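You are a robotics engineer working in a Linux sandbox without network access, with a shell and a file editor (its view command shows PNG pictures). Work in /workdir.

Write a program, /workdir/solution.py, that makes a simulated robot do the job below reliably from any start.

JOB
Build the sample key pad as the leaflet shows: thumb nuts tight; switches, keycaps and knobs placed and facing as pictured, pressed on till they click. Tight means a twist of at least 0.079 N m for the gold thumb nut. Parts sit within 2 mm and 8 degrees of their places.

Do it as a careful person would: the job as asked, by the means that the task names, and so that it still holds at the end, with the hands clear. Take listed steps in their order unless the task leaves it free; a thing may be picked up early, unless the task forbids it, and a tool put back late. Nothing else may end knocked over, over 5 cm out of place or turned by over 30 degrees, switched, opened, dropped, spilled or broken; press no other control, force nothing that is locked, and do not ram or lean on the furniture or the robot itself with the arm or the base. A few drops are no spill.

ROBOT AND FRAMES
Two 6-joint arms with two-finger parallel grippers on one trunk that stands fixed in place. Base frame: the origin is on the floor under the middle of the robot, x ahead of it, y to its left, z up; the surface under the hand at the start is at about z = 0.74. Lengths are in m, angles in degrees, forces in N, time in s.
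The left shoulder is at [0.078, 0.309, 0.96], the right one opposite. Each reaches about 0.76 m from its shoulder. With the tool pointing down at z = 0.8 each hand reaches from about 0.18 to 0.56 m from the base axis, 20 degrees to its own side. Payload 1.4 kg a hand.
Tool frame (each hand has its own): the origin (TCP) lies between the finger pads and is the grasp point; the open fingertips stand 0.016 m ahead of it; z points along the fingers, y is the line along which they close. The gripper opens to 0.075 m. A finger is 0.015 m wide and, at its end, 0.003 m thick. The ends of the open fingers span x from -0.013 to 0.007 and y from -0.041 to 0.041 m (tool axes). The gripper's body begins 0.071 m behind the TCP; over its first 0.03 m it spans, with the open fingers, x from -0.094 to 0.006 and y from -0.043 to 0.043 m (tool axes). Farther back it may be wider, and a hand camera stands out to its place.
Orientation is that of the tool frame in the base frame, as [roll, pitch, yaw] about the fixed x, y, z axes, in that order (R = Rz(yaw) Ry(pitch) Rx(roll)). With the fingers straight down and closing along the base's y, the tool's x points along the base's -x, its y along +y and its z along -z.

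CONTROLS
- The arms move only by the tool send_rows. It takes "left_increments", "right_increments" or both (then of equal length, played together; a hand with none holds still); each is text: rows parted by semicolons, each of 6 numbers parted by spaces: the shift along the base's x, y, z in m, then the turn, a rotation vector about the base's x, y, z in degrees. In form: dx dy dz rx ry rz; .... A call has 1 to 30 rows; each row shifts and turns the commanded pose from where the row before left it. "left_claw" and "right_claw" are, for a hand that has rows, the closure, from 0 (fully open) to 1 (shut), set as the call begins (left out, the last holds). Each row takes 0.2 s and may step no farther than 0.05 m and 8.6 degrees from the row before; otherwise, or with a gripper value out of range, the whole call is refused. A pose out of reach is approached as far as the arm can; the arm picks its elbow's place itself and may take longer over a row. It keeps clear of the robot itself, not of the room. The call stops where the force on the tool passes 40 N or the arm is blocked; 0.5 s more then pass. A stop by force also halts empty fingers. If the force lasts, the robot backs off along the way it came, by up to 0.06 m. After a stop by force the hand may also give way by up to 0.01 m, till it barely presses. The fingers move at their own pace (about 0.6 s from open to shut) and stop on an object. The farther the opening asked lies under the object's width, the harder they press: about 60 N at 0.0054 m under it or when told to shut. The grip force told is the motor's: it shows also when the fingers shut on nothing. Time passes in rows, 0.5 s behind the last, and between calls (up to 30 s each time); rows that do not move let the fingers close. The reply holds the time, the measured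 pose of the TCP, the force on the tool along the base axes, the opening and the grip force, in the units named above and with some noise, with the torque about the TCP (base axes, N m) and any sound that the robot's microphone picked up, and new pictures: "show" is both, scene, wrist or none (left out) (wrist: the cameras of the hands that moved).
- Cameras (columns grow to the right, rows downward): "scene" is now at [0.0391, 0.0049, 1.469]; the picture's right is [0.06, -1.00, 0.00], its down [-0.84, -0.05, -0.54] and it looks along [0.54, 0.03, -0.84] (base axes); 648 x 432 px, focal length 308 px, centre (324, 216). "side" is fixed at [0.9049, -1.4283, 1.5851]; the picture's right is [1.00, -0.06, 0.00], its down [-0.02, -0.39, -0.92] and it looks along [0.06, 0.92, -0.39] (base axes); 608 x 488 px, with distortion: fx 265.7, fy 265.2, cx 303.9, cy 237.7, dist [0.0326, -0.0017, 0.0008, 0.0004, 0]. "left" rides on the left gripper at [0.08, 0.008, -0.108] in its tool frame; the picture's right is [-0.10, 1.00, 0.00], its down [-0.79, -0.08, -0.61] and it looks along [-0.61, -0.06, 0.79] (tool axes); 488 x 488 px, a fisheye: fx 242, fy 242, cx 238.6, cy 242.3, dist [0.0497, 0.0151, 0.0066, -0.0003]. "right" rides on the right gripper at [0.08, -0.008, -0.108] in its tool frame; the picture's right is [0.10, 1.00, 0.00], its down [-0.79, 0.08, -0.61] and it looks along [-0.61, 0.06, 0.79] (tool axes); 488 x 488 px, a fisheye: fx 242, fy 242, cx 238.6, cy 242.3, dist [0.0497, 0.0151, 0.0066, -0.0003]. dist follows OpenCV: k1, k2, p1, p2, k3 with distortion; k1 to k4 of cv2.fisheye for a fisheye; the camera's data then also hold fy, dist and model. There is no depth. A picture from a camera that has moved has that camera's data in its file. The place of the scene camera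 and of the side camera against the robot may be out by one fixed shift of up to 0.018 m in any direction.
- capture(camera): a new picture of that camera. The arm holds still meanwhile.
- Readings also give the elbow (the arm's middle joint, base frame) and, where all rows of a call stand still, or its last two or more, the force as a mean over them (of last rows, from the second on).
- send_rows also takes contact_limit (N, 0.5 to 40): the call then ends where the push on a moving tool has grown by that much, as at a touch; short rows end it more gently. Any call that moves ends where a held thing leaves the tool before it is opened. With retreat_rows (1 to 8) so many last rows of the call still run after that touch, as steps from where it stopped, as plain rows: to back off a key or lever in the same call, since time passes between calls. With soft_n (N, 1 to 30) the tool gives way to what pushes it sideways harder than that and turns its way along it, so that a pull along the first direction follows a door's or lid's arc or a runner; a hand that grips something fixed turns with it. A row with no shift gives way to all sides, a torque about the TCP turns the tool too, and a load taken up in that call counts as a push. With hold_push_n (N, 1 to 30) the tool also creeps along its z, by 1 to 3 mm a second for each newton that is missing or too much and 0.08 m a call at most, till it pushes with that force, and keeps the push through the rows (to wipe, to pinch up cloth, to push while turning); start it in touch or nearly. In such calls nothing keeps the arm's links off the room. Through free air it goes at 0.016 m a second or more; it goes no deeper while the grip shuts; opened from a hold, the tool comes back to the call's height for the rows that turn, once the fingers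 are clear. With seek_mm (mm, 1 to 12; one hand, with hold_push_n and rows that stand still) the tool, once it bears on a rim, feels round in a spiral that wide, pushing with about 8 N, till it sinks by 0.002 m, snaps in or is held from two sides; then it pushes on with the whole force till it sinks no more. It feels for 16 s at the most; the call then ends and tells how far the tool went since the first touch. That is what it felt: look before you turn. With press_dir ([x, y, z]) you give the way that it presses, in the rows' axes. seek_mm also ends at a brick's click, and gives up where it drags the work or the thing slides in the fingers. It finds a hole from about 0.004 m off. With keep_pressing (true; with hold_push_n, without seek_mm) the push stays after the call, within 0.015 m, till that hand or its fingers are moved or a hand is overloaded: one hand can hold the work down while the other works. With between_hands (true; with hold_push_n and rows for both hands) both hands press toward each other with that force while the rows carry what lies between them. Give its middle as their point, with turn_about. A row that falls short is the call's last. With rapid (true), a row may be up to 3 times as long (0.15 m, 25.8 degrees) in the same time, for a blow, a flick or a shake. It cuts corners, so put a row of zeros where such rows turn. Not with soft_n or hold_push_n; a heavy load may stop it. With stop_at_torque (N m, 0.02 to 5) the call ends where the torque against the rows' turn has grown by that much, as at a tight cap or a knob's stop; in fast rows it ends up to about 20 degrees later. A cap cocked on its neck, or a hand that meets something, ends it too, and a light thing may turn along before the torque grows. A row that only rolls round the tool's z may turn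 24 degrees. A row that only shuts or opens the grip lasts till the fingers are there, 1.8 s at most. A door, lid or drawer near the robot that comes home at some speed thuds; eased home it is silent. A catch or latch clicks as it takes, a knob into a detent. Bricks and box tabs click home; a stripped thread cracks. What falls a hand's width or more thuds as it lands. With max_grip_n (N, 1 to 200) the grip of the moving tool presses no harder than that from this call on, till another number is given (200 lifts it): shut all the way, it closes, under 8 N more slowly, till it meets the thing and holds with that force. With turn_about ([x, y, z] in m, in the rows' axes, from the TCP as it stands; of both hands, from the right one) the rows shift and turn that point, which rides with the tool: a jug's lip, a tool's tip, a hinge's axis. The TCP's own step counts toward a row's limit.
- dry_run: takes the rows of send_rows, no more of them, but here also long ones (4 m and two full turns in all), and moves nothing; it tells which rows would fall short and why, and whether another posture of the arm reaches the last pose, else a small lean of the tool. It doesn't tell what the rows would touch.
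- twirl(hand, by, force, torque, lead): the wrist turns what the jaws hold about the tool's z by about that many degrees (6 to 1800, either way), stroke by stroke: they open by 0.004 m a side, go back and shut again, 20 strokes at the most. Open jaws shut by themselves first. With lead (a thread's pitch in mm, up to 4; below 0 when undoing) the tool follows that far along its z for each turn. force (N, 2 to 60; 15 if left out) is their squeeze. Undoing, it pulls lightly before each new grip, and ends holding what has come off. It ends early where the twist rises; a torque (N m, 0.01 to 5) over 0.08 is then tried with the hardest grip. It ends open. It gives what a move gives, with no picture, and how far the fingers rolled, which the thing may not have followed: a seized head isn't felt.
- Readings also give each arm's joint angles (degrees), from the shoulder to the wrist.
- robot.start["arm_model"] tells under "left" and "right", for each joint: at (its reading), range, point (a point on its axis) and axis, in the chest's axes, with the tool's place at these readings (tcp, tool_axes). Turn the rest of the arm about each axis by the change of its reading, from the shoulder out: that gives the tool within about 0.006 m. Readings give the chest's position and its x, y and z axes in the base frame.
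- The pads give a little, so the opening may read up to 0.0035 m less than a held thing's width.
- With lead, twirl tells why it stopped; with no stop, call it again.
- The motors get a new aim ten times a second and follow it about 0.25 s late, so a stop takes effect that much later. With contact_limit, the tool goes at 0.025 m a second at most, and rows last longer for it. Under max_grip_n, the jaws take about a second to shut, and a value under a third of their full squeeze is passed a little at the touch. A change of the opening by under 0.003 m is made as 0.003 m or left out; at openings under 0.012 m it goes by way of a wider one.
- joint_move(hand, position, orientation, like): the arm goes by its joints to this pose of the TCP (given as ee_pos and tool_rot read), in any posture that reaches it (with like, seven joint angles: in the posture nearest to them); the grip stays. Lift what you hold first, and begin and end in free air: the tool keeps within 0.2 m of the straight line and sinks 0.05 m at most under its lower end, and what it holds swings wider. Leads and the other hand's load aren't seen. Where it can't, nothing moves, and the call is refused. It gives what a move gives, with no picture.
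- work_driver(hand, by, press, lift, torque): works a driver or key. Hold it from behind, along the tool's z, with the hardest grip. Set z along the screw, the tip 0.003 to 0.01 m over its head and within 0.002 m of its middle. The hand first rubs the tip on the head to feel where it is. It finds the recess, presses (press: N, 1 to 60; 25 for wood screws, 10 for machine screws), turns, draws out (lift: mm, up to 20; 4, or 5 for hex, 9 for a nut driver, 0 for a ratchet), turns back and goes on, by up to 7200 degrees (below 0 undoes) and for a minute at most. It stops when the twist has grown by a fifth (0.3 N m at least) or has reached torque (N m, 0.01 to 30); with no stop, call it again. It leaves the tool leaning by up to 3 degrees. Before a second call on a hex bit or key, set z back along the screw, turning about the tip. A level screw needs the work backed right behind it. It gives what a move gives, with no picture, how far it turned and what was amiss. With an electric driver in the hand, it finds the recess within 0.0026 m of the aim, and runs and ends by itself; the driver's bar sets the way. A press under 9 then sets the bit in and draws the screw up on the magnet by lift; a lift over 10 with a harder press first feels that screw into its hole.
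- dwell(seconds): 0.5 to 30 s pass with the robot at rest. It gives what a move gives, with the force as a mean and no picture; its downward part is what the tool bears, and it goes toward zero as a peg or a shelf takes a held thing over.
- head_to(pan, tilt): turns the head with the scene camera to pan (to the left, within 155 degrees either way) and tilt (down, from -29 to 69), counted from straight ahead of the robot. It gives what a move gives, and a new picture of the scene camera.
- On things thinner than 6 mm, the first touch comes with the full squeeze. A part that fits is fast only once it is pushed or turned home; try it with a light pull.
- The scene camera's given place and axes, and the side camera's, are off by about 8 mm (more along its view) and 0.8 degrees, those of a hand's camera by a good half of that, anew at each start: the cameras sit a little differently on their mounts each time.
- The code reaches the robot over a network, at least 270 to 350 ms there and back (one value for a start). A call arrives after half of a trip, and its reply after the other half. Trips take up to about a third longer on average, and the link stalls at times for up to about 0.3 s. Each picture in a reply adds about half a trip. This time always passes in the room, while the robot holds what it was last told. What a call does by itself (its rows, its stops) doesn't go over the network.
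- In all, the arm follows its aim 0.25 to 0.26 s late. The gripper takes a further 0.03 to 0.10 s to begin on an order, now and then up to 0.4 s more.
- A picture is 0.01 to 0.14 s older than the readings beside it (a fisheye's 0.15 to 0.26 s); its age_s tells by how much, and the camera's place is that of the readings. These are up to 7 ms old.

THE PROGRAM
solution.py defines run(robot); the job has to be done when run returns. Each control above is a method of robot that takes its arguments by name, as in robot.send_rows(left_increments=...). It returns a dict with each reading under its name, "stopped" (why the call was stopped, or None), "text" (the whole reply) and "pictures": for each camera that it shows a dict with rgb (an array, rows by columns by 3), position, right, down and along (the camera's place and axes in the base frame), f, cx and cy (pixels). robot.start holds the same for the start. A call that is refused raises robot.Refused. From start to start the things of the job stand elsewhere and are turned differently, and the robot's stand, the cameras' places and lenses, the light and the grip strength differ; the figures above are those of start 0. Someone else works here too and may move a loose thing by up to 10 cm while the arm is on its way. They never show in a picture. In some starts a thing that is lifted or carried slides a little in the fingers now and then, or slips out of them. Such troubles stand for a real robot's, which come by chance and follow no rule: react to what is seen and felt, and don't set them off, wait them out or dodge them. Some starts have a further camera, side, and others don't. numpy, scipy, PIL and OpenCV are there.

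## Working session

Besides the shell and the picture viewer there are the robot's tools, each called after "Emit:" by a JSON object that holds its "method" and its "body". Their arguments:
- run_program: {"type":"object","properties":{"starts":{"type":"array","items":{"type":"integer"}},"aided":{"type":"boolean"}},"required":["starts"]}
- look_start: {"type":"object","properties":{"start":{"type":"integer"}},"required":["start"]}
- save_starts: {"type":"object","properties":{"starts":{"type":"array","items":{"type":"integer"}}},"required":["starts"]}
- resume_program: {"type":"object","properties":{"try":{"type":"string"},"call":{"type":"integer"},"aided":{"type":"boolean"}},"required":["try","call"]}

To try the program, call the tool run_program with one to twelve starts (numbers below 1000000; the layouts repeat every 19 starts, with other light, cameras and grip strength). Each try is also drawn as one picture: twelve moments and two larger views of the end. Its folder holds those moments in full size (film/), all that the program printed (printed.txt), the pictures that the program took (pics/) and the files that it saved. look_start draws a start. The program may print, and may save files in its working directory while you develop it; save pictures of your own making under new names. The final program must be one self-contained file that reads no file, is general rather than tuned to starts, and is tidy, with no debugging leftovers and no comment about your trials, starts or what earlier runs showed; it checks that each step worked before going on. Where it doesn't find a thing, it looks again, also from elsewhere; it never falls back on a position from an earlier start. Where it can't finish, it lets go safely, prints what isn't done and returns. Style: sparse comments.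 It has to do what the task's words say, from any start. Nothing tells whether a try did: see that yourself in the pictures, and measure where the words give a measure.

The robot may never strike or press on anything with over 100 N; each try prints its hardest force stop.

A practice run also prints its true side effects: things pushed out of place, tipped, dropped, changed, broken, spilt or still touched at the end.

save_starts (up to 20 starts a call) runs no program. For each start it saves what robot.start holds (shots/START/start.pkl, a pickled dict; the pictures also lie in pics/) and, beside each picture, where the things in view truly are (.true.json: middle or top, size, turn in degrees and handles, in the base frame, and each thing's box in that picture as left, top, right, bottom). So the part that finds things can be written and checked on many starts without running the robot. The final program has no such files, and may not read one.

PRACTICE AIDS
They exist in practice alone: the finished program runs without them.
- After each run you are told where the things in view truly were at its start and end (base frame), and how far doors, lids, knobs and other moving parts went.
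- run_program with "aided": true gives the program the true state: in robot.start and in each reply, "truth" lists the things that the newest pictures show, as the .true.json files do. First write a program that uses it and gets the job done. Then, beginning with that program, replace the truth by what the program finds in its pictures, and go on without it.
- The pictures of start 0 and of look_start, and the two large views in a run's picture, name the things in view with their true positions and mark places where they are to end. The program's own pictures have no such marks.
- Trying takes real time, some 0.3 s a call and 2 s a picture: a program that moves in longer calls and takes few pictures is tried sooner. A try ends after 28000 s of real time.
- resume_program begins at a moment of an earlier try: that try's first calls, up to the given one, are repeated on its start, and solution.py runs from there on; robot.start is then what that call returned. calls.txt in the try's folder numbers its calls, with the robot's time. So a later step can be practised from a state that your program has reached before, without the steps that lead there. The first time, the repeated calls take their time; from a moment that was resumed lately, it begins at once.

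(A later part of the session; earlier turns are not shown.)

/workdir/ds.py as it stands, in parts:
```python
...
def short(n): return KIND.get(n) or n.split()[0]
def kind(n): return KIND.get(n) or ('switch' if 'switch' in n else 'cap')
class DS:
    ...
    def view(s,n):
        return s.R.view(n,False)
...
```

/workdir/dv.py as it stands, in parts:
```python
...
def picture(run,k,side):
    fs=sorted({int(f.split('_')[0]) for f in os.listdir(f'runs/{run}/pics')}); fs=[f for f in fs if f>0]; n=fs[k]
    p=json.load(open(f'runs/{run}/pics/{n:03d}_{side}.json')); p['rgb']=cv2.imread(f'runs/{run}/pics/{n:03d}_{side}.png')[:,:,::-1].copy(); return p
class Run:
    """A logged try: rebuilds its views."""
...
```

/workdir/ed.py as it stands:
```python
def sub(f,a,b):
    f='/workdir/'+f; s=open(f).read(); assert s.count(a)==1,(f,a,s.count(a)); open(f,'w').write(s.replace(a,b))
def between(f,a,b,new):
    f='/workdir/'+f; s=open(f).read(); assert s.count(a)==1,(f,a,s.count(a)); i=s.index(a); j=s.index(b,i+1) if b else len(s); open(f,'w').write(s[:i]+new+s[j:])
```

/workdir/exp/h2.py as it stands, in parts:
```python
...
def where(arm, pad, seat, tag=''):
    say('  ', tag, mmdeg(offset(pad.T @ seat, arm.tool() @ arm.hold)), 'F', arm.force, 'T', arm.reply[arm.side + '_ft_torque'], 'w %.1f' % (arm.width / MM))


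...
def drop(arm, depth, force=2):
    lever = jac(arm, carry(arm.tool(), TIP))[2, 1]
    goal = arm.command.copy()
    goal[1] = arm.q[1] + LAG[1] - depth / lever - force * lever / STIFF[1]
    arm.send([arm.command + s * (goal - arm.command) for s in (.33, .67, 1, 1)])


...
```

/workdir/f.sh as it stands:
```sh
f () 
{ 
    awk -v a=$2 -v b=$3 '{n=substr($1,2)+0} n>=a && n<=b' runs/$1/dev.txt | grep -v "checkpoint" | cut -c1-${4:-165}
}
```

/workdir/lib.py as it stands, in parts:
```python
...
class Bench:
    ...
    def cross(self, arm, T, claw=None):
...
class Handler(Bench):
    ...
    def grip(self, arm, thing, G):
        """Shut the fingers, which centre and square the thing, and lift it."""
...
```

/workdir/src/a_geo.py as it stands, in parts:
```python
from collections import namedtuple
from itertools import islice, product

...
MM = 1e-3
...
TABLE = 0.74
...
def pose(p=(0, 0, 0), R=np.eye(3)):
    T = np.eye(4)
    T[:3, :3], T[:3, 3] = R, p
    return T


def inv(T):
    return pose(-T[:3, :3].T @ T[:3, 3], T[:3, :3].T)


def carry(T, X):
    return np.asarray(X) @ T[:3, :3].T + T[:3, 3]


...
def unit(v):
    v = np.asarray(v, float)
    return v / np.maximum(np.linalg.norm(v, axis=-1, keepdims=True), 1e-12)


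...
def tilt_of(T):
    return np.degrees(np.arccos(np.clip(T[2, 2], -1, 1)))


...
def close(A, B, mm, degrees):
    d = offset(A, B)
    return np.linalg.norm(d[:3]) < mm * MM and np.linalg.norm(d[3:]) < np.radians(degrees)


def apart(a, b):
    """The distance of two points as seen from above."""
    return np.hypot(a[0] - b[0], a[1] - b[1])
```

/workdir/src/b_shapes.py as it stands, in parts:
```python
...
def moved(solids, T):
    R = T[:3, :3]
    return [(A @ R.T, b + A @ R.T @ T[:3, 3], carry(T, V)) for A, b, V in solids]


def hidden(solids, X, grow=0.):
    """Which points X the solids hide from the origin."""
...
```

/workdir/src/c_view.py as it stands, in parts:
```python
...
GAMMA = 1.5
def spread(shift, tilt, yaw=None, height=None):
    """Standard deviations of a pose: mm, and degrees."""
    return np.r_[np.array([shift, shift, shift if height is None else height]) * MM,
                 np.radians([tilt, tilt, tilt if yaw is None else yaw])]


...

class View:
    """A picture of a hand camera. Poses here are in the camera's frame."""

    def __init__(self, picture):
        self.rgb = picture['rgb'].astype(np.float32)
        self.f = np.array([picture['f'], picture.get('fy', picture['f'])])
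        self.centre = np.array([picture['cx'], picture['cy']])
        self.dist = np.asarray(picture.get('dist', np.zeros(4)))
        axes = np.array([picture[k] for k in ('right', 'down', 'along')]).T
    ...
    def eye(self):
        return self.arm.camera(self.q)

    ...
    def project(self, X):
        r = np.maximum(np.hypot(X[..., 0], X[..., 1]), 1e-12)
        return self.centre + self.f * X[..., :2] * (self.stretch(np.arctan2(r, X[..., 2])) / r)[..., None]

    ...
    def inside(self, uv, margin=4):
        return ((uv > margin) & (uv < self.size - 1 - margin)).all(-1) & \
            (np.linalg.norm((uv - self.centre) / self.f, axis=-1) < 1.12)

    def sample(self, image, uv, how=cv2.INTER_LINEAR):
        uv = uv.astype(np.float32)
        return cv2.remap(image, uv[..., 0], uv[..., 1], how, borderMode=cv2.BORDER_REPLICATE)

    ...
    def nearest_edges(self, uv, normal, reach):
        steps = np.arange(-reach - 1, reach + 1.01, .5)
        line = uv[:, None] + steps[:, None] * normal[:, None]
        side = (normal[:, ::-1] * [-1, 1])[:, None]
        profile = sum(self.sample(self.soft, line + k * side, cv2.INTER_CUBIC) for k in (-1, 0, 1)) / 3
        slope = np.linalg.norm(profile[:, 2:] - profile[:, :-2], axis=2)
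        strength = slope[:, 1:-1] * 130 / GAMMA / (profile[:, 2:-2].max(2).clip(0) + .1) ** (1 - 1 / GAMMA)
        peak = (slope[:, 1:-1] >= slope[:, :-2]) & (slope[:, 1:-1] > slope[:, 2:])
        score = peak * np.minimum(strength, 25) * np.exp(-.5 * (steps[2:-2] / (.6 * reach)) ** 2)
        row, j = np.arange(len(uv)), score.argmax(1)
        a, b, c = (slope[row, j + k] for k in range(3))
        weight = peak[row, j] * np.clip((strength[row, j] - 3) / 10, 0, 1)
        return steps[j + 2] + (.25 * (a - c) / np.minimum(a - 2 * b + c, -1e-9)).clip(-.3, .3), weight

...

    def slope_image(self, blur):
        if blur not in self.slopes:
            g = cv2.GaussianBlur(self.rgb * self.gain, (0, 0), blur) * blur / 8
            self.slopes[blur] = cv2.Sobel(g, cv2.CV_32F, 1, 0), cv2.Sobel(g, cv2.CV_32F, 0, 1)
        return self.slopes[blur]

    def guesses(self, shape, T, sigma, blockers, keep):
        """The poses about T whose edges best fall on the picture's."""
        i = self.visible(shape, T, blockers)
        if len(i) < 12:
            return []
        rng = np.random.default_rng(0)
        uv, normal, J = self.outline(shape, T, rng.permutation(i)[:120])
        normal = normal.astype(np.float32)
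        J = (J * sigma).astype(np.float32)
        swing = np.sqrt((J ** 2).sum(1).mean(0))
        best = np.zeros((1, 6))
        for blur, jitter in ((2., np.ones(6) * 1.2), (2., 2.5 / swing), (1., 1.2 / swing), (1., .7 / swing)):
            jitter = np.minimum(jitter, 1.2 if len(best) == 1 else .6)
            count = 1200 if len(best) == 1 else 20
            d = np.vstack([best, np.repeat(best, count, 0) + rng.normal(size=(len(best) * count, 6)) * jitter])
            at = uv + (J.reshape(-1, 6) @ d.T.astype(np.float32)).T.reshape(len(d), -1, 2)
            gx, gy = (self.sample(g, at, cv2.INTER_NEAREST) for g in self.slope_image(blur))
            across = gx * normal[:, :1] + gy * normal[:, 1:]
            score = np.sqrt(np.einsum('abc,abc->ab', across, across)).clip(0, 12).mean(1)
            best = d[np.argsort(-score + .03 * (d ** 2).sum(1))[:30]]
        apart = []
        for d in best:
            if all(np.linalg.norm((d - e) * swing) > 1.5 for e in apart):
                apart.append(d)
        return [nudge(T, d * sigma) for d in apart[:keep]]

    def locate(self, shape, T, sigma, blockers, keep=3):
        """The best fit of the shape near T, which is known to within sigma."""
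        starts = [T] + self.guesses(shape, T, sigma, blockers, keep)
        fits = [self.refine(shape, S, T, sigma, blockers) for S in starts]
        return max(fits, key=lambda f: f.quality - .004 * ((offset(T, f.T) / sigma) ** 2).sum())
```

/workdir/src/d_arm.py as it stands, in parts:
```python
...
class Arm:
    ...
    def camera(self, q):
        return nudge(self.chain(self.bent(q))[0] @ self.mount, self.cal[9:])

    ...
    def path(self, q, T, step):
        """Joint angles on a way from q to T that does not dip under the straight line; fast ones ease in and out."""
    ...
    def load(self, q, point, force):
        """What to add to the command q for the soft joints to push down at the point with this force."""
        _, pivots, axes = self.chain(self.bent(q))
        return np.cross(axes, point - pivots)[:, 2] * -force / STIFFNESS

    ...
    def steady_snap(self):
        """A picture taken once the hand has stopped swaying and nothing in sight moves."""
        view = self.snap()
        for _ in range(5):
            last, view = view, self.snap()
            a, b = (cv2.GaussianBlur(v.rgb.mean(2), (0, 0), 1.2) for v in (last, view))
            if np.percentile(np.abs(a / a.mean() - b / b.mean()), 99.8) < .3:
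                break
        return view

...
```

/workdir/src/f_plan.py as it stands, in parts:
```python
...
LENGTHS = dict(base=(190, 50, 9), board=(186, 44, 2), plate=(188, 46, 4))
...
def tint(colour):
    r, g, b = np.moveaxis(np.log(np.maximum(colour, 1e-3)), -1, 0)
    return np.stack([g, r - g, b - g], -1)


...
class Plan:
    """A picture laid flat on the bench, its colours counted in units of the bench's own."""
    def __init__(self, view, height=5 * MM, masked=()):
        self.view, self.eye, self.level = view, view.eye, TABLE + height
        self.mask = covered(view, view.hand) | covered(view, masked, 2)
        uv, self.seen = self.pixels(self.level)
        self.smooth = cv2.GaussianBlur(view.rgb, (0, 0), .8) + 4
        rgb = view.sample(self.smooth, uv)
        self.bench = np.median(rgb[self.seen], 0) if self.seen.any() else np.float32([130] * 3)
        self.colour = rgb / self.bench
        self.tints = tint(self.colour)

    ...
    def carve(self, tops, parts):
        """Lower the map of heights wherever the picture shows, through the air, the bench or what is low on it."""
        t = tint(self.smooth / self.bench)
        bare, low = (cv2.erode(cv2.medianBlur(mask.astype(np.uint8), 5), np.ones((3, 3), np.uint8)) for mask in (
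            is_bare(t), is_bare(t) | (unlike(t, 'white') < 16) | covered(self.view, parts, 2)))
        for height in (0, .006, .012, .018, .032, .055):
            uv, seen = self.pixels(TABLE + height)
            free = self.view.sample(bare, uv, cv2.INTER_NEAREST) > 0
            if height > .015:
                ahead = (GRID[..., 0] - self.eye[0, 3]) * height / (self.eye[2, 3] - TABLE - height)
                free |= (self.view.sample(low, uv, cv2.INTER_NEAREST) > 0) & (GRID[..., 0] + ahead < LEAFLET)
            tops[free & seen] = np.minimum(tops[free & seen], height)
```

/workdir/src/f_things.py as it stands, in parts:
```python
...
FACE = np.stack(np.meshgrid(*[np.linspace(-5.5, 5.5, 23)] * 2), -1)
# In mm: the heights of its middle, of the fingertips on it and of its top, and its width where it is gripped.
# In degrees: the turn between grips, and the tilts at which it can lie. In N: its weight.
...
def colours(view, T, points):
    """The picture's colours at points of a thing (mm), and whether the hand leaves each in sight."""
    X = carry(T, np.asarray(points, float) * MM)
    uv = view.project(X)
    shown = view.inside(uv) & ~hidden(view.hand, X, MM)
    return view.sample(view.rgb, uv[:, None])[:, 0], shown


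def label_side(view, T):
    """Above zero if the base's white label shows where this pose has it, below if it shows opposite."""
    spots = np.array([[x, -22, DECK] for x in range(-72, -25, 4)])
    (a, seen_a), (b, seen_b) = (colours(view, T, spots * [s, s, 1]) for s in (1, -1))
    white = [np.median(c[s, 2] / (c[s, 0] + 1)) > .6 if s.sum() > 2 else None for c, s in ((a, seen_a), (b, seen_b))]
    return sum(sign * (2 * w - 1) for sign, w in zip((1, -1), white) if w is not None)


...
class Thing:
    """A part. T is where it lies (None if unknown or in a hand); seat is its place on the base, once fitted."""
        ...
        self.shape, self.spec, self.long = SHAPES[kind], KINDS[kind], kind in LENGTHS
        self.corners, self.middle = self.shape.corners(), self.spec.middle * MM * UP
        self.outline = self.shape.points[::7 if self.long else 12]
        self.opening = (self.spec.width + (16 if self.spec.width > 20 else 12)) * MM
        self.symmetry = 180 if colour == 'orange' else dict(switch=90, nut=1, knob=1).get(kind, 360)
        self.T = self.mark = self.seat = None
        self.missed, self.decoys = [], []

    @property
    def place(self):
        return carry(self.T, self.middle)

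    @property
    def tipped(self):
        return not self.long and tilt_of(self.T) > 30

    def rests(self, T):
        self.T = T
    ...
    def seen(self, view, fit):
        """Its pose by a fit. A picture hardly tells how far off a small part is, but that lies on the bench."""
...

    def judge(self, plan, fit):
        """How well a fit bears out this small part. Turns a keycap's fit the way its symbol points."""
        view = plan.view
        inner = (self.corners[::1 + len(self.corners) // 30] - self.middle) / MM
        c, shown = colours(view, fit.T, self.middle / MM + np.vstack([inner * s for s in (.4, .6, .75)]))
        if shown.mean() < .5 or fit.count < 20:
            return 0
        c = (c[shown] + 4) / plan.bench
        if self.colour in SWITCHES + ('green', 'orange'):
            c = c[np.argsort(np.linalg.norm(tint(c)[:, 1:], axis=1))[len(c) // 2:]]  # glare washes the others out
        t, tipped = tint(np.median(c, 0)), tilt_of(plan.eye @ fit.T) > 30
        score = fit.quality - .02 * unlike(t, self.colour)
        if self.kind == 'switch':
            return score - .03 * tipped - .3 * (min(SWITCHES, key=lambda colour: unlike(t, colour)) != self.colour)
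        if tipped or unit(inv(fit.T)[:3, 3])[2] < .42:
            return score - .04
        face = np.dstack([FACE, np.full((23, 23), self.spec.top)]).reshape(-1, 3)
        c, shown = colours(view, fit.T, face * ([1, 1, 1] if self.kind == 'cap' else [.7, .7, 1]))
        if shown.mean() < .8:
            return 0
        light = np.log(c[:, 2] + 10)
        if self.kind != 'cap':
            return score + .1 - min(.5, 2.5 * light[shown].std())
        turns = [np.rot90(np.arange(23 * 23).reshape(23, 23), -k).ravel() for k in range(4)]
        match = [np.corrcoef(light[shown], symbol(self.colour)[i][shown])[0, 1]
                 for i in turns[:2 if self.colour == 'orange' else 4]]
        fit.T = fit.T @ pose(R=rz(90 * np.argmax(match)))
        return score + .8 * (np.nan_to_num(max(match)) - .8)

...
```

```bash
cd /workdir && . ./f.sh; grep -n "STEP cap green" -A200 runs/039_start48/dev.txt | grep -m1 -B9 "STUCK" | cut -d- -f2- | cut -c1-130; f 039_start48 126 131 140| tail -6; python3 pk.py 039_start48 135 165 | grep -v STEP | head -16
```

```text
[1008 2481s]   peck aim [0. 5. 0.] landed [-0.6  0.8  0.2] over rim -1.4 Fz 7.2
[1009 2481s]     held q ['0.46', '0.49'] [-0.1 -0.  -0.2 -0.7  0.1  1.5]
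[1009 2481s]     pad ('q 0.51', array([ 0.5,  0.9, -1. ,  0. , -0.1, -0.1]))
[1009 2481s]     pad ('q 0.50', array([ 0.3,  0.1, -0.4,  0. ,  0. , -0.2]))
[1009 2481s]   sight {'touching': True} layer [ 0.   0.2 -0.2] part [-1.4 -0.1  3.2 -0.8  0.3  2.3]
[1010 2486s]   peck aim [-0. -0.  0.] landed [ 0.1 -2.5  0.3] over rim 2.0 Fz 9.0
[1011 2489s]   peck aim [-0.1  1.1  0. ] landed [-0.6 -1.4  0.1] over rim 1.8 Fz 8.3
[1012 2492s]   peck aim [0.4 2.  0. ] landed [-1.6 -0.9  0.1] over rim -0.6 Fz 6.9
[1013 2494s]    >> send_rows stopped in row 5 (right hand): the held thing left the tool; the commanded pose is now the measured o
[1014 2496s]   STUCK the right arm was stopped on its way
[127 317s]   peck aim [-1.  -1.2  0.4] landed [-0.3 -0.4  0.4] over rim -3.2 Fz 2.9
[128 320s]   peck aim [-0.3 -1.2 -0. ] landed [ 0.7 -0.2 -0.2] over rim -3.3 Fz 2.6
[131 325s]     held q ['0.74', '0.74'] [-0.4  0.  -2.2  0.1  4.5 -0. ]
[131 325s]     pad ('q 0.62', array([-0.5, -0.2,  0.8, -0. ,  0.4,  0.5]))
[131 325s]   sight {} layer [0. 0. 0.] part [ 1.4 47.  21.3  0.4  3.8 -0.7]
[131 325s]   STUCK the left arm cannot reach there
151  sight {} layer [0. 0. 0.] part [-0.5 46. 25.2 0.4 0.3 0.1]  
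153  peck aim [0. 0. 0.] ld [0.4 0.8 -0.1] h -1.6 Fz 4.2  TRUE 2 1 12 yaw 0 tilt 1
154  peck aim [-0.3 -0.6 0.1] ld [-0.8 0.7 0.2] h -2.0 Fz 5.5  TRUE 1 1 12 yaw 1 tilt 1
155  peck aim [0.3 -1.3 -0. ] ld [-0.1 -0.3 -0.1] h -1.8 Fz 4.7  TRUE 2 1 12 yaw 0 tilt 0
156  peck aim [0.7 -1.4 -0. ] ld [0.8 -1.6 -0.1] h -1.6 Fz 7.1  TRUE 3 -1 12 yaw 0 tilt 1
157  peck aim [-0. -0.5 0.1] ld [-0. 0.2 0.3] h -2.5 Fz 4.3  TRUE 1 0 12 yaw 1 tilt 1
160  sight {} layer [0. 0. 0.] part [-0.2 44.5 27.2 0.2 -0.2 -0.4]  
162  peck aim [-0.4 -1. -0.2] ld [0.3 -0.1 -0.2] h -1.2 Fz 4.6  TRUE 1 1 12 yaw 0 tilt 1
163  peck aim [-1.4 -1.1 -0.1] ld [-0.8 -1.6 0.2] h -3.8 Fz 1.7  TRUE 1 1 10 yaw 1 tilt 2
```

```bash
cd /workdir
sed -n 1,125p src/b_shapes.py; cat ds.py
```

```text
# ---------------------------------------------------------------- shapes (drawn in mm)

def square(a, b=None, x=0, y=0):
    b = a if b is None else b
    return np.array([[-a, -b], [a, -b], [a, b], [-a, b]]) / 2 + [x, y]


def circle(d, x=0, y=0, n=24):
    t = np.arange(n) * 2 * np.pi / n
    return d / 2 * np.c_[np.cos(t), np.sin(t)] + [x, y]


def rounded(a, b, r):
    arc = circle(2 * r, n=12)
    return np.vstack([arc[np.arange(k, k + 4) % 12] + c
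                      for k, c in zip((6, 9, 0, 3), square(a - 2 * r, b - 2 * r))])


class Shape:
    """Points along the edges of a thing, and the convex solids that hide what lies behind it."""

    def __init__(self, step=2):
        self.step, self.solids = step * MM, []
        self.points, self.along, self.face1, self.face2 = (np.zeros((0, 3)) for _ in range(4))
        self.smooth = np.zeros(0, bool)

    def edge(self, a, b, face1, face2, smooth=False):
        n = max(1, round(np.linalg.norm(b - a) / self.step))
        self.points = np.vstack([self.points, a + np.outer((np.arange(n) + .5) / n, b - a)])
        self.along = np.vstack([self.along, np.tile(unit(b - a), (n, 1))])
        self.face1 = np.vstack([self.face1, np.tile(face1, (n, 1))])
        self.face2 = np.vstack([self.face2, np.tile(face2, (n, 1))])
        self.smooth = np.r_[self.smooth, np.full(n, smooth)]

    def loft(self, *rings, smooth=False, edges=True, solid=True, soft=()):
        """A convex body through (height, outline) rings; soft rings show only in silhouette."""
        V = [np.c_[ring, np.full(len(ring), z)] * MM for z, ring in rings]
        n = len(V[0])
        sides = [unit(np.cross(np.roll(a, -1, 0) - a, b - a)) for a, b in zip(V, V[1:])]
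        faces = [np.tile(-UP, (n, 1))] + sides + [np.tile(UP, (n, 1))]
        for k, v in enumerate(V if edges else []):
            for i in range(n):
                self.edge(v[i], v[(i + 1) % n], faces[k][i], faces[k + 1][i], k in soft)
                if k:
                    self.edge(V[k - 1][i], v[i], sides[k - 1][i - 1], sides[k - 1][i], smooth)
        if solid:
            normals, corners = np.vstack(sides + [UP, -UP]), np.vstack(V)
            self.solids.append((normals, (corners @ normals.T).max(0), corners))
        return self

    def prism(self, z0, z1, outline, **kw):
        return self.loft((z0, outline), (z1, outline), **kw)

    def mark(self, z, outline, face=UP):
        v = np.c_[outline, np.full(len(outline), z)] * MM
        for i in range(len(v)):
            self.edge(v[i - 1], v[i], face, face)
        return self

    def add(self, other, T=np.eye(4)):
        R = T[:3, :3]
        self.points = np.vstack([self.points, carry(T, other.points)])
        for name in ('along', 'face1', 'face2'):
            setattr(self, name, np.vstack([getattr(self, name), getattr(other, name) @ R.T]))
        self.smooth = np.r_[self.smooth, other.smooth]
        self.solids += moved(other.solids, T)
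        return self

    def corners(self):
        return np.vstack([s[2] for s in self.solids])


def moved(solids, T):
    R = T[:3, :3]
    return [(A @ R.T, b + A @ R.T @ T[:3, 3], carry(T, V)) for A, b, V in solids]


def hidden(solids, X, grow=0.):
    """Which points X the solids hide from the origin."""
    out, rays = np.zeros(len(X), bool), unit(X)
    for A, b, V in solids:
        axis = unit(V.mean(0))
        cone = np.arccos((unit(V) @ axis).min()) + .05
        i = np.flatnonzero(~out & (rays @ axis > np.cos(cone)))
        slope = X[i] @ A.T
        t = (b + grow) / np.where(np.abs(slope) < 1e-12, 1e-12, slope)
        out[i] = np.where(slope < 0, t, 0).max(1).clip(0) < np.where(slope >= 0, t, 1).min(1).clip(None, 1)
    return out


STUDS, SHAFTS = (-85, 85), (28, 56)
KEYS = tuple(-58 + 19.05 * k for k in range(4))
DECK, RAILS, STUD_TOP = 12, 16, 30
BOARD_THICK, PLATE_THICK, SHAFT_TOP = 1.6, 5, 19.6
PLATE_TOP = RAILS + BOARD_THICK + PLATE_THICK


def base_shape():
    s = Shape().prism(2, DECK, rounded(189.4, 49.8, 5), smooth=True)
    for x in STUDS:
        s.prism(DECK, RAILS, square(140, 5, 0, np.sign(x) * 14))
        s.prism(DECK, RAILS, circle(9.5, x, n=6))
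        s.prism(RAILS, STUD_TOP - .5, circle(4, x, n=12), smooth=True)
    return s.mark(DECK, square(60, 6.2, -50, -21.9))


def board_shape():
    s = Shape().prism(0, BOARD_THICK, square(186, 44), soft=(0,))
    for x in STUDS:
        s.mark(BOARD_THICK, circle(4.7, x, n=8)).mark(BOARD_THICK, circle(9.4, x, n=16))
    for x in KEYS:
        s.mark(BOARD_THICK, circle(3.5, x, n=8)).mark(BOARD_THICK, circle(8.2, x, n=16))
    for x in SHAFTS:
        s.prism(BOARD_THICK, 7.6, square(12, x=x))
        s.prism(7.6, SHAFT_TOP - .5, circle(5.9, x, n=12), smooth=True)
    return s


def plate_shape():
    s = Shape().prism(0, PLATE_THICK, square(188, 46), solid=False)
    holes = sorted([(x, 4.6) for x in STUDS] + [(x, 14.3) for x in KEYS] + [(x, 14.7) for x in SHAFTS])
    for x, size in holes:
        s.mark(PLATE_THICK, square(size, x=x) if size > 5 else circle(size, x, n=8))
"""Survey dataset: DS(layout) -> .views (final calibration), .parts (true poses in my world)."""
from dv import *
import lib, glob, lay
class _U(pickle.Unpickler):
    def persistent_load(s,k): return None if k=='robot' else SHAPES[k[6:]] if k.startswith('shape:') else getattr(lib,k[6:],None) or type(k[6:],(),{})
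KIND={'gold thumb nut':'nut','plain silver knob':'knob'}
def short(n): return KIND.get(n) or n.split()[0]
def kind(n): return KIND.get(n) or ('switch' if 'switch' in n else 'cap')
class DS:
    def __init__(s,k):
        s.run=sorted(glob.glob('runs/0[23]*_start%d/ck_survey.pkl'%(k+19)))[-1].split('/')[1]; s.R=Run(s.run); s.k=k
        s.n0,s.B=_U(open(f'runs/{s.run}/ck_survey.pkl','rb')).load()
        for a in s.B.arms: s.R.arms[a.side].cal=a.cal.copy(); s.R.arms[a.side].grip=a.grip.copy()
        T={}
        for r in [s.R.start]+[l[3] for l in s.R.log]:
            for t in r.get('truth') or []:
                if not any(t['name']==n and (np.linalg.norm(np.array(t['centre'])-c)<.003 or t['name'] not in KIND) for n,c in T): T[t['name'],tuple(t['centre'])]=t
        s.truth=list(T.values())
        b=[t for t in s.truth if t['name']=='key pad base'][0]
        s.W=upright(s.B.base.mark.T)@inv(pose([*b['centre'][:2],TABLE],rz(b['yaw'])))
        s.parts=[(short(t['name']),kind(t['name']),s.W@pose([*t['centre'][:2],t['foot_top_z'][0] if t['tilt']<3 else TABLE],rz(t['yaw'])),t['tilt']) for t in s.truth if t['size'][0]<.025 and t['centre'][1]>-.5 and 'batt' not in t['name'] and 'red thumb' not in t['name']]
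        s.ns=[e['n'] for e in s.R.views]; s.survey=[n for n in s.ns if n<=s.n0]; s.close=[n for n in s.ns if n>s.n0]
    def view(s,n):
        return s.R.view(n,False)
def crop(v,P,size=40,mm=36):
    X=carry(inv(v.eye),P); uv=v.project(X); r=mm*MM/2/np.linalg.norm(X)*242; s=size/2/r
    M=np.array([[s,0,size/2-s*uv[0]],[0,s,size/2-s*uv[1]]])
    return np.ascontiguousarray(cv2.warpAffine((255*(v.rgb[:,:,::-1]*v.gain/255).clip(0,1)**.8).astype(np.uint8),M,(size,size),flags=cv2.INTER_CUBIC)[::-1,::-1])
```

```bash
cd /workdir && sed -n 125,170p src/b_shapes.py
```

```text
        s.mark(PLATE_THICK, square(size, x=x) if size > 5 else circle(size, x, n=8))
    for x in KEYS:
        s.mark(PLATE_THICK, square(14, 7, x, -16.5))
    ends = [-94] + [x + side * size / 2 for x, size in holes for side in (-1, 1)] + [94]
    bars = [square(b - a, 16, (a + b) / 2) for a, b in zip(ends[::2], ends[1::2])]
    bars += [square(188, 15.8, 0, side * 15.1) for side in (-1, 1)]
    bars += [square(6, 6, x, side * 5.3) for x in STUDS for side in (-1, 1)]
    for bar in bars:
        s.prism(0, PLATE_THICK, bar, edges=False)
    return s


def switch_shape():
    s = Shape(1).prism(0, 4, square(13.7))
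    s.loft((4, square(15.4)), (8.7, square(15.4)), (10.8, square(13.6)), soft=(1,))
    return s.prism(10.8, 14.7, square(4, 1.3)).prism(10.8, 14.7, square(1.3, 4))


def cap_shape():
    return Shape(1).loft((0, square(17.9)), (7, square(17.9)), (10.3, square(14.5)), soft=(1,))


def nut_shape():
    return Shape(1).prism(0, 13.6, circle(13.5, n=32), smooth=True)


def knob_shape():
    return Shape(1).loft((0, circle(18, n=40)), (15.2, circle(17.9, n=40)), (16, circle(16.2, n=40)),
                         smooth=True, soft=(1,))


def hand_shape(width, edges=False):
    """The fingers at this opening, and the gripper's body, in the tool frame."""
    s = Shape(1)
    for side in (-1, 1):
        def ring(z, far, near, thick):
            return z, square(near - far, thick, (near + far) / 2, side * (width / MM + thick) / 2)
        knee, root = ring(-10.8, -25.6, 6.5, 7.6), ring(-30, -32.7, 7.1, 14.8)
        s.loft(knee, ring(16, -5.3, 6.5, 2.7), edges=edges, smooth=True, soft=(0, 1))
        s.loft(root, knee, edges=False).loft(ring(-66, -80, 10, 34), root, edges=False)
    return s.prism(-200, -55, square(108, 150, -42), edges=False)


SHAPES = dict(base=base_shape(), board=board_shape(), plate=plate_shape(), switch=switch_shape(),
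              cap=cap_shape(), nut=nut_shape(), knob=knob_shape())
```

```bash
cd /workdir && export OMP_NUM_THREADS=1 OPENBLAS_NUM_THREADS=1 && python3 - <<'E'
from ed import *
# lighter views: derived images live only for the newest two
between('src/c_view.py',"class View:","    @property\n    def eye",'''@lru_cache(2)
def softened(view):
    return cv2.GaussianBlur((view.rgb * np.float32(view.gain / 130)) ** GAMMA, (0, 0), .6)


@lru_cache(2)
def slopes(view, blur):
    g = cv2.GaussianBlur(view.rgb * np.float32(view.gain), (0, 0), blur) * (blur / 8)
    return cv2.Sobel(g, cv2.CV_32F, 1, 0), cv2.Sobel(g, cv2.CV_32F, 0, 1)


@lru_cache(2)
def smoothed(view):
    return cv2.GaussianBlur(np.float32(view.rgb), (0, 0), .6) + 4


class View:
    """A picture of a hand camera. Poses here are in the camera's frame."""

    def __init__(self, picture):
        self.rgb = picture['rgb']
        self.f = np.array([picture['f'], picture.get('fy', picture['f'])])
        self.centre = np.array([picture['cx'], picture['cy']])
        self.dist = np.asarray(picture.get('dist', np.zeros(4)))
        axes = np.array([picture[k] for k in ('right', 'down', 'along')]).T
        self.told = pose(picture['position'], Rotation.from_matrix(axes).as_matrix())
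        self.size = np.array(self.rgb.shape[1::-1])
        self.gain = 130 / max(np.median(self.rgb[20:200, 120:370, 1]), 30)

''')
sub('src/c_view.py',"self.sample(self.soft, line","self.sample(softened(self), line")
between('src/c_view.py',"    def slope_image","    def guesses","")
sub('src/c_view.py',"self.slope_image(blur)","slopes(self, blur)")
sub('src/a_geo.py',"from itertools","from functools import lru_cache\nfrom itertools")
sub('src/d_arm.py',"v.rgb.mean(2)","v.rgb.mean(2, np.float32)")
sub('src/f_plan.py',"""        self.smooth = cv2.GaussianBlur(view.rgb, (0, 0), .8) + 4
        rgb = view.sample(self.smooth, uv)
        self.bench = np.median(rgb[self.seen], 0) if self.seen.any() else np.float32([130] * 3)
        self.colour = rgb / self.bench
""","""        rgb = view.sample(smoothed(view), uv)
        view.bench = np.median(rgb[self.seen], 0) if self.seen.any() else np.float32([130] * 3)
        self.colour = rgb / view.bench
""")
sub('src/f_plan.py',"tint(self.smooth / self.bench)","tint(smoothed(self.view) / self.view.bench)")
sub('src/f_things.py',"view.sample(view.rgb, uv[:, None])[:, 0], shown","view.sample(smoothed(view), uv[:, None])[:, 0], shown")
sub('src/f_things.py',"c[s, 2] / (c[s, 0] + 1)","c[s, 2] / c[s, 0]")
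sub('src/b_shapes.py',"""STUDS, SHAFTS =""",'''def depths(solids, X, grow):
    """How far along each ray X each solid is met, if at all."""
    out = []
    for A, b, _ in solids:
        slope = X @ A.T + 1e-12
        t = (b + grow) / slope
        enter, leave = np.where(slope < 0, t, 0).max(1), np.where(slope > 0, t, 9).min(1)
        out.append(np.where(enter < leave, enter, np.inf))
    return np.array(out)


STUDS, SHAFTS =''')
sub('src/f_things.py',"""    def judge(self""",'''    def regions(self, view, T):
        """The tints that show on its body, on a switch's foot and stem, and round about it."""
        middle, solids = carry(T, self.middle), moved(self.shape.solids, T)
        across = unit(np.cross(middle, [0, 1, 0]))
        X = middle + PATCH @ [across, np.cross(unit(middle), across)]
        uv = view.project(X)
        tints = tint(view.sample(smoothed(view), uv[:, None])[:, 0] / view.bench)
        core, exact, grown, wide = (depths(solids, X, grow * MM) for grow in (-.7, 0, 1, 3.5))
        body = int(self.kind == 'switch')
        masks = [core[k] < np.delete(grown, k, 0).min(0, initial=9) for k in (body, 0)]
        masks += [exact.argmin(0) > 1, (grown.min(0) > 9) & (wide.min(0) < 9)]
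        shown = view.inside(uv) & ~hidden(view.hand, X, MM)
        return [tints[mask & shown] for mask in masks] if shown[masks[0]].sum() > .5 * masks[0].sum() else None

    def judge(self''')
sub('src/f_things.py',"# In mm: the heights of its middle","PATCH = np.array(list(product(np.arange(-17, 17.1, 1.1), repeat=2))) * MM\n# In mm: the heights of its middle")
E
sh lib.sh; cat > mkset.py <<'E'
# labelled small-part sightings: (run, n, cal, grip, name, kind, T_cam, tilt)
from ds import *
out=[]; rng=np.random.default_rng(0)
for k in range(19):
    D=DS(k)
    for n in list(rng.permutation(D.survey)[:9])+list(rng.permutation(D.close)[:4]):
        v=D.view(int(n))
        for name,kd,T,tilt in D.parts:
            col={'nut':'gold','knob':'silver'}.get(name,name); th=Thing(kd,col); X=carry(inv(v.eye)@T,th.middle)
            if tilt>3 or np.linalg.norm(X)>.36 or not v.inside(v.project(X),15) or hidden(v.hand,X[None],6*MM)[0] or np.linalg.norm(X)>2.2*(v.eye[2,3]-TABLE): continue
            f=v.locate(th.shape,inv(v.eye)@T,spread(3,.3,5,1.5),v.hand)
            if f.quality>.4 and close(inv(v.eye)@T,f.T,8,10): out.append((D.run,int(n),v.arm.cal.copy(),v.arm.grip.copy(),col,kd,f.T,f.quality,f.count))
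print(len(out))
for run in ('036_start0','037_start0','039_start41','039_start47','039_start48','039_start49'):
    R=Run(run); log={e[0]:e[3] for e in R.log}; last=0
    for e in R.views:
        if not e['fits'] or e['fits'][0][0] in LENGTHS or e['width']>.05 or e['width']<.02 or e['n']<last+6: continue
        kd,_,T,q,c=e['fits'][0]; v=R.view(e['n']); W=v.eye@T
        if q<.4 or tilt_of(W)>5 or W[2,3]>TABLE+.008: continue
        c2=[t for t in log[e['n']].get('truth') or [] if t['size'][0]<.025 and kind(t['name'])==kd and apart(t['centre'],W[:3,3])<.033 and t['tilt']<3 and t['centre'][2]<.755]
        if len(c2)==1: last=e['n']; out.append((run,e['n'],e['cal'],e['grip'],{'nut':'gold','knob':'silver'}.get(short(c2[0]['name']),short(c2[0]['name'])),kd,T,q,c))
print(len(out)); pickle.dump(out,open('set.pkl','wb'))
E
python3 mkset.py; cat > st.py <<'E'
from dv import *
import functools
SET=pickle.load(open('/workdir/set.pkl','rb'))
@functools.lru_cache(2)
def run_(r): return Run(r)
_l=[None,None]
def vw(s):
    if _l[0]!=s[:2]:
        R=run_(s[0]); A=R.arms[R.by[s[1]]['side']]; A.cal,A.grip=s[2],s[3]; v=R.view(s[1],False); Plan(v); _l[:]=s[:2],v
    return _l[1]
E
cat > /tmp/a.py <<'E'
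import sys; sys.path.insert(0,'/workdir')
from st import *
G={}
for s in SET:
    v=vw(s); r=Thing(s[5],s[4]).regions(v,s[6])
    if r and len(r[0])>10:
        G.setdefault(s[4],[]).append(np.median(r[0],0))
        if s[5]=='switch':
            if len(r[1])>3: G.setdefault('foot',[]).append(np.median(r[1],0))
            if len(r[2])>3: G.setdefault('stem'+s[4],[]).append(np.median(r[2],0))
        G.setdefault('around',[]).append(np.median(r[3],0))
for k,t in G.items():
    t=np.array(t); c=t[:,1:]-[.12,.06]; m=np.median(c,0); u=unit(m); al=c@u; ac=c@[-u[1],u[0]]
    print('%-10s %3d'%(k,len(t)),'L',np.percentile(t[:,0],[1,50,99]),'med',np.median(t[:,1:],0),'along',np.percentile(al,[1,50,99]),'across',np.percentile(ac,[1,99]))
E
python3 /tmp/a.py
```

```text
828
939
gold       165 L [-0.87 -0.31  0.03] med [ 0.25 -0.48] along [0.48 0.56 0.61] across [-0.06  0.05]
around     939 L [-0.47 -0.13  0.07] med [-0.01 -0.  ] along [0.11 0.15 0.19] across [-0.03  0.03]
silver     137 L [-0.4  -0.05  0.3 ] med [0.08 0.09] along [0.03 0.05 0.09] across [-0.04  0.05]
blue        69 L [-1.05 -0.6  -0.3 ] med [-0.27  0.51] along [0.38 0.6  0.76] across [-0.07  0.11]
stemblue    69 L [-0.66 -0.17  0.16] med [0.03 0.22] along [0.09 0.19 0.31] across [-0.03  0.05]
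grey        83 L [-0.74 -0.26 -0.06] med [0.08 0.1 ] along [0.03 0.05 0.08] across [-0.03  0.03]
brown       89 L [-1.24 -0.8  -0.45] med [ 0.44 -0.19] along [0.21 0.41 0.62] across [-0.06  0.06]
stembrown   89 L [-0.68 -0.24  0.06] med [0.22 0.  ] along [0.05 0.11 0.18] across [-0.04  0.03]
orange      78 L [-0.9  -0.51 -0.24] med [ 0.63 -0.5 ] along [0.54 0.75 0.97] across [-0.11  0.09]
white       68 L [-0.24 -0.01  0.26] med [0.12 0.04] along [-0.    0.02  0.05] across [-0.04  0.03]
green       80 L [-0.74 -0.28 -0.09] med [-0.57 -0.36] along [0.66 0.81 0.96] across [-0.02  0.02]
red         97 L [-1.47 -1.   -0.46] med [ 0.97 -0.01] along [0.46 0.85 1.1 ] across [-0.06  0.04]
stemred     97 L [-0.7  -0.34  0.01] med [0.38 0.04] along [0.02 0.26 0.45] across [-0.06  0.03]
yellow      73 L [-0.74 -0.16  0.09] med [ 0.3  -0.87] along [0.53 0.95 1.42] across [-0.07  0.04]
stemyellow  73 L [-0.62 -0.07  0.22] med [ 0.21 -0.22] along [0.08 0.29 0.53] across [-0.06  0.04]
foot        35 L [-2.08 -1.68 -0.91] med [ 0.04 -0.07] along [-0.    0.15  0.43] across [-0.31  0.26]
```

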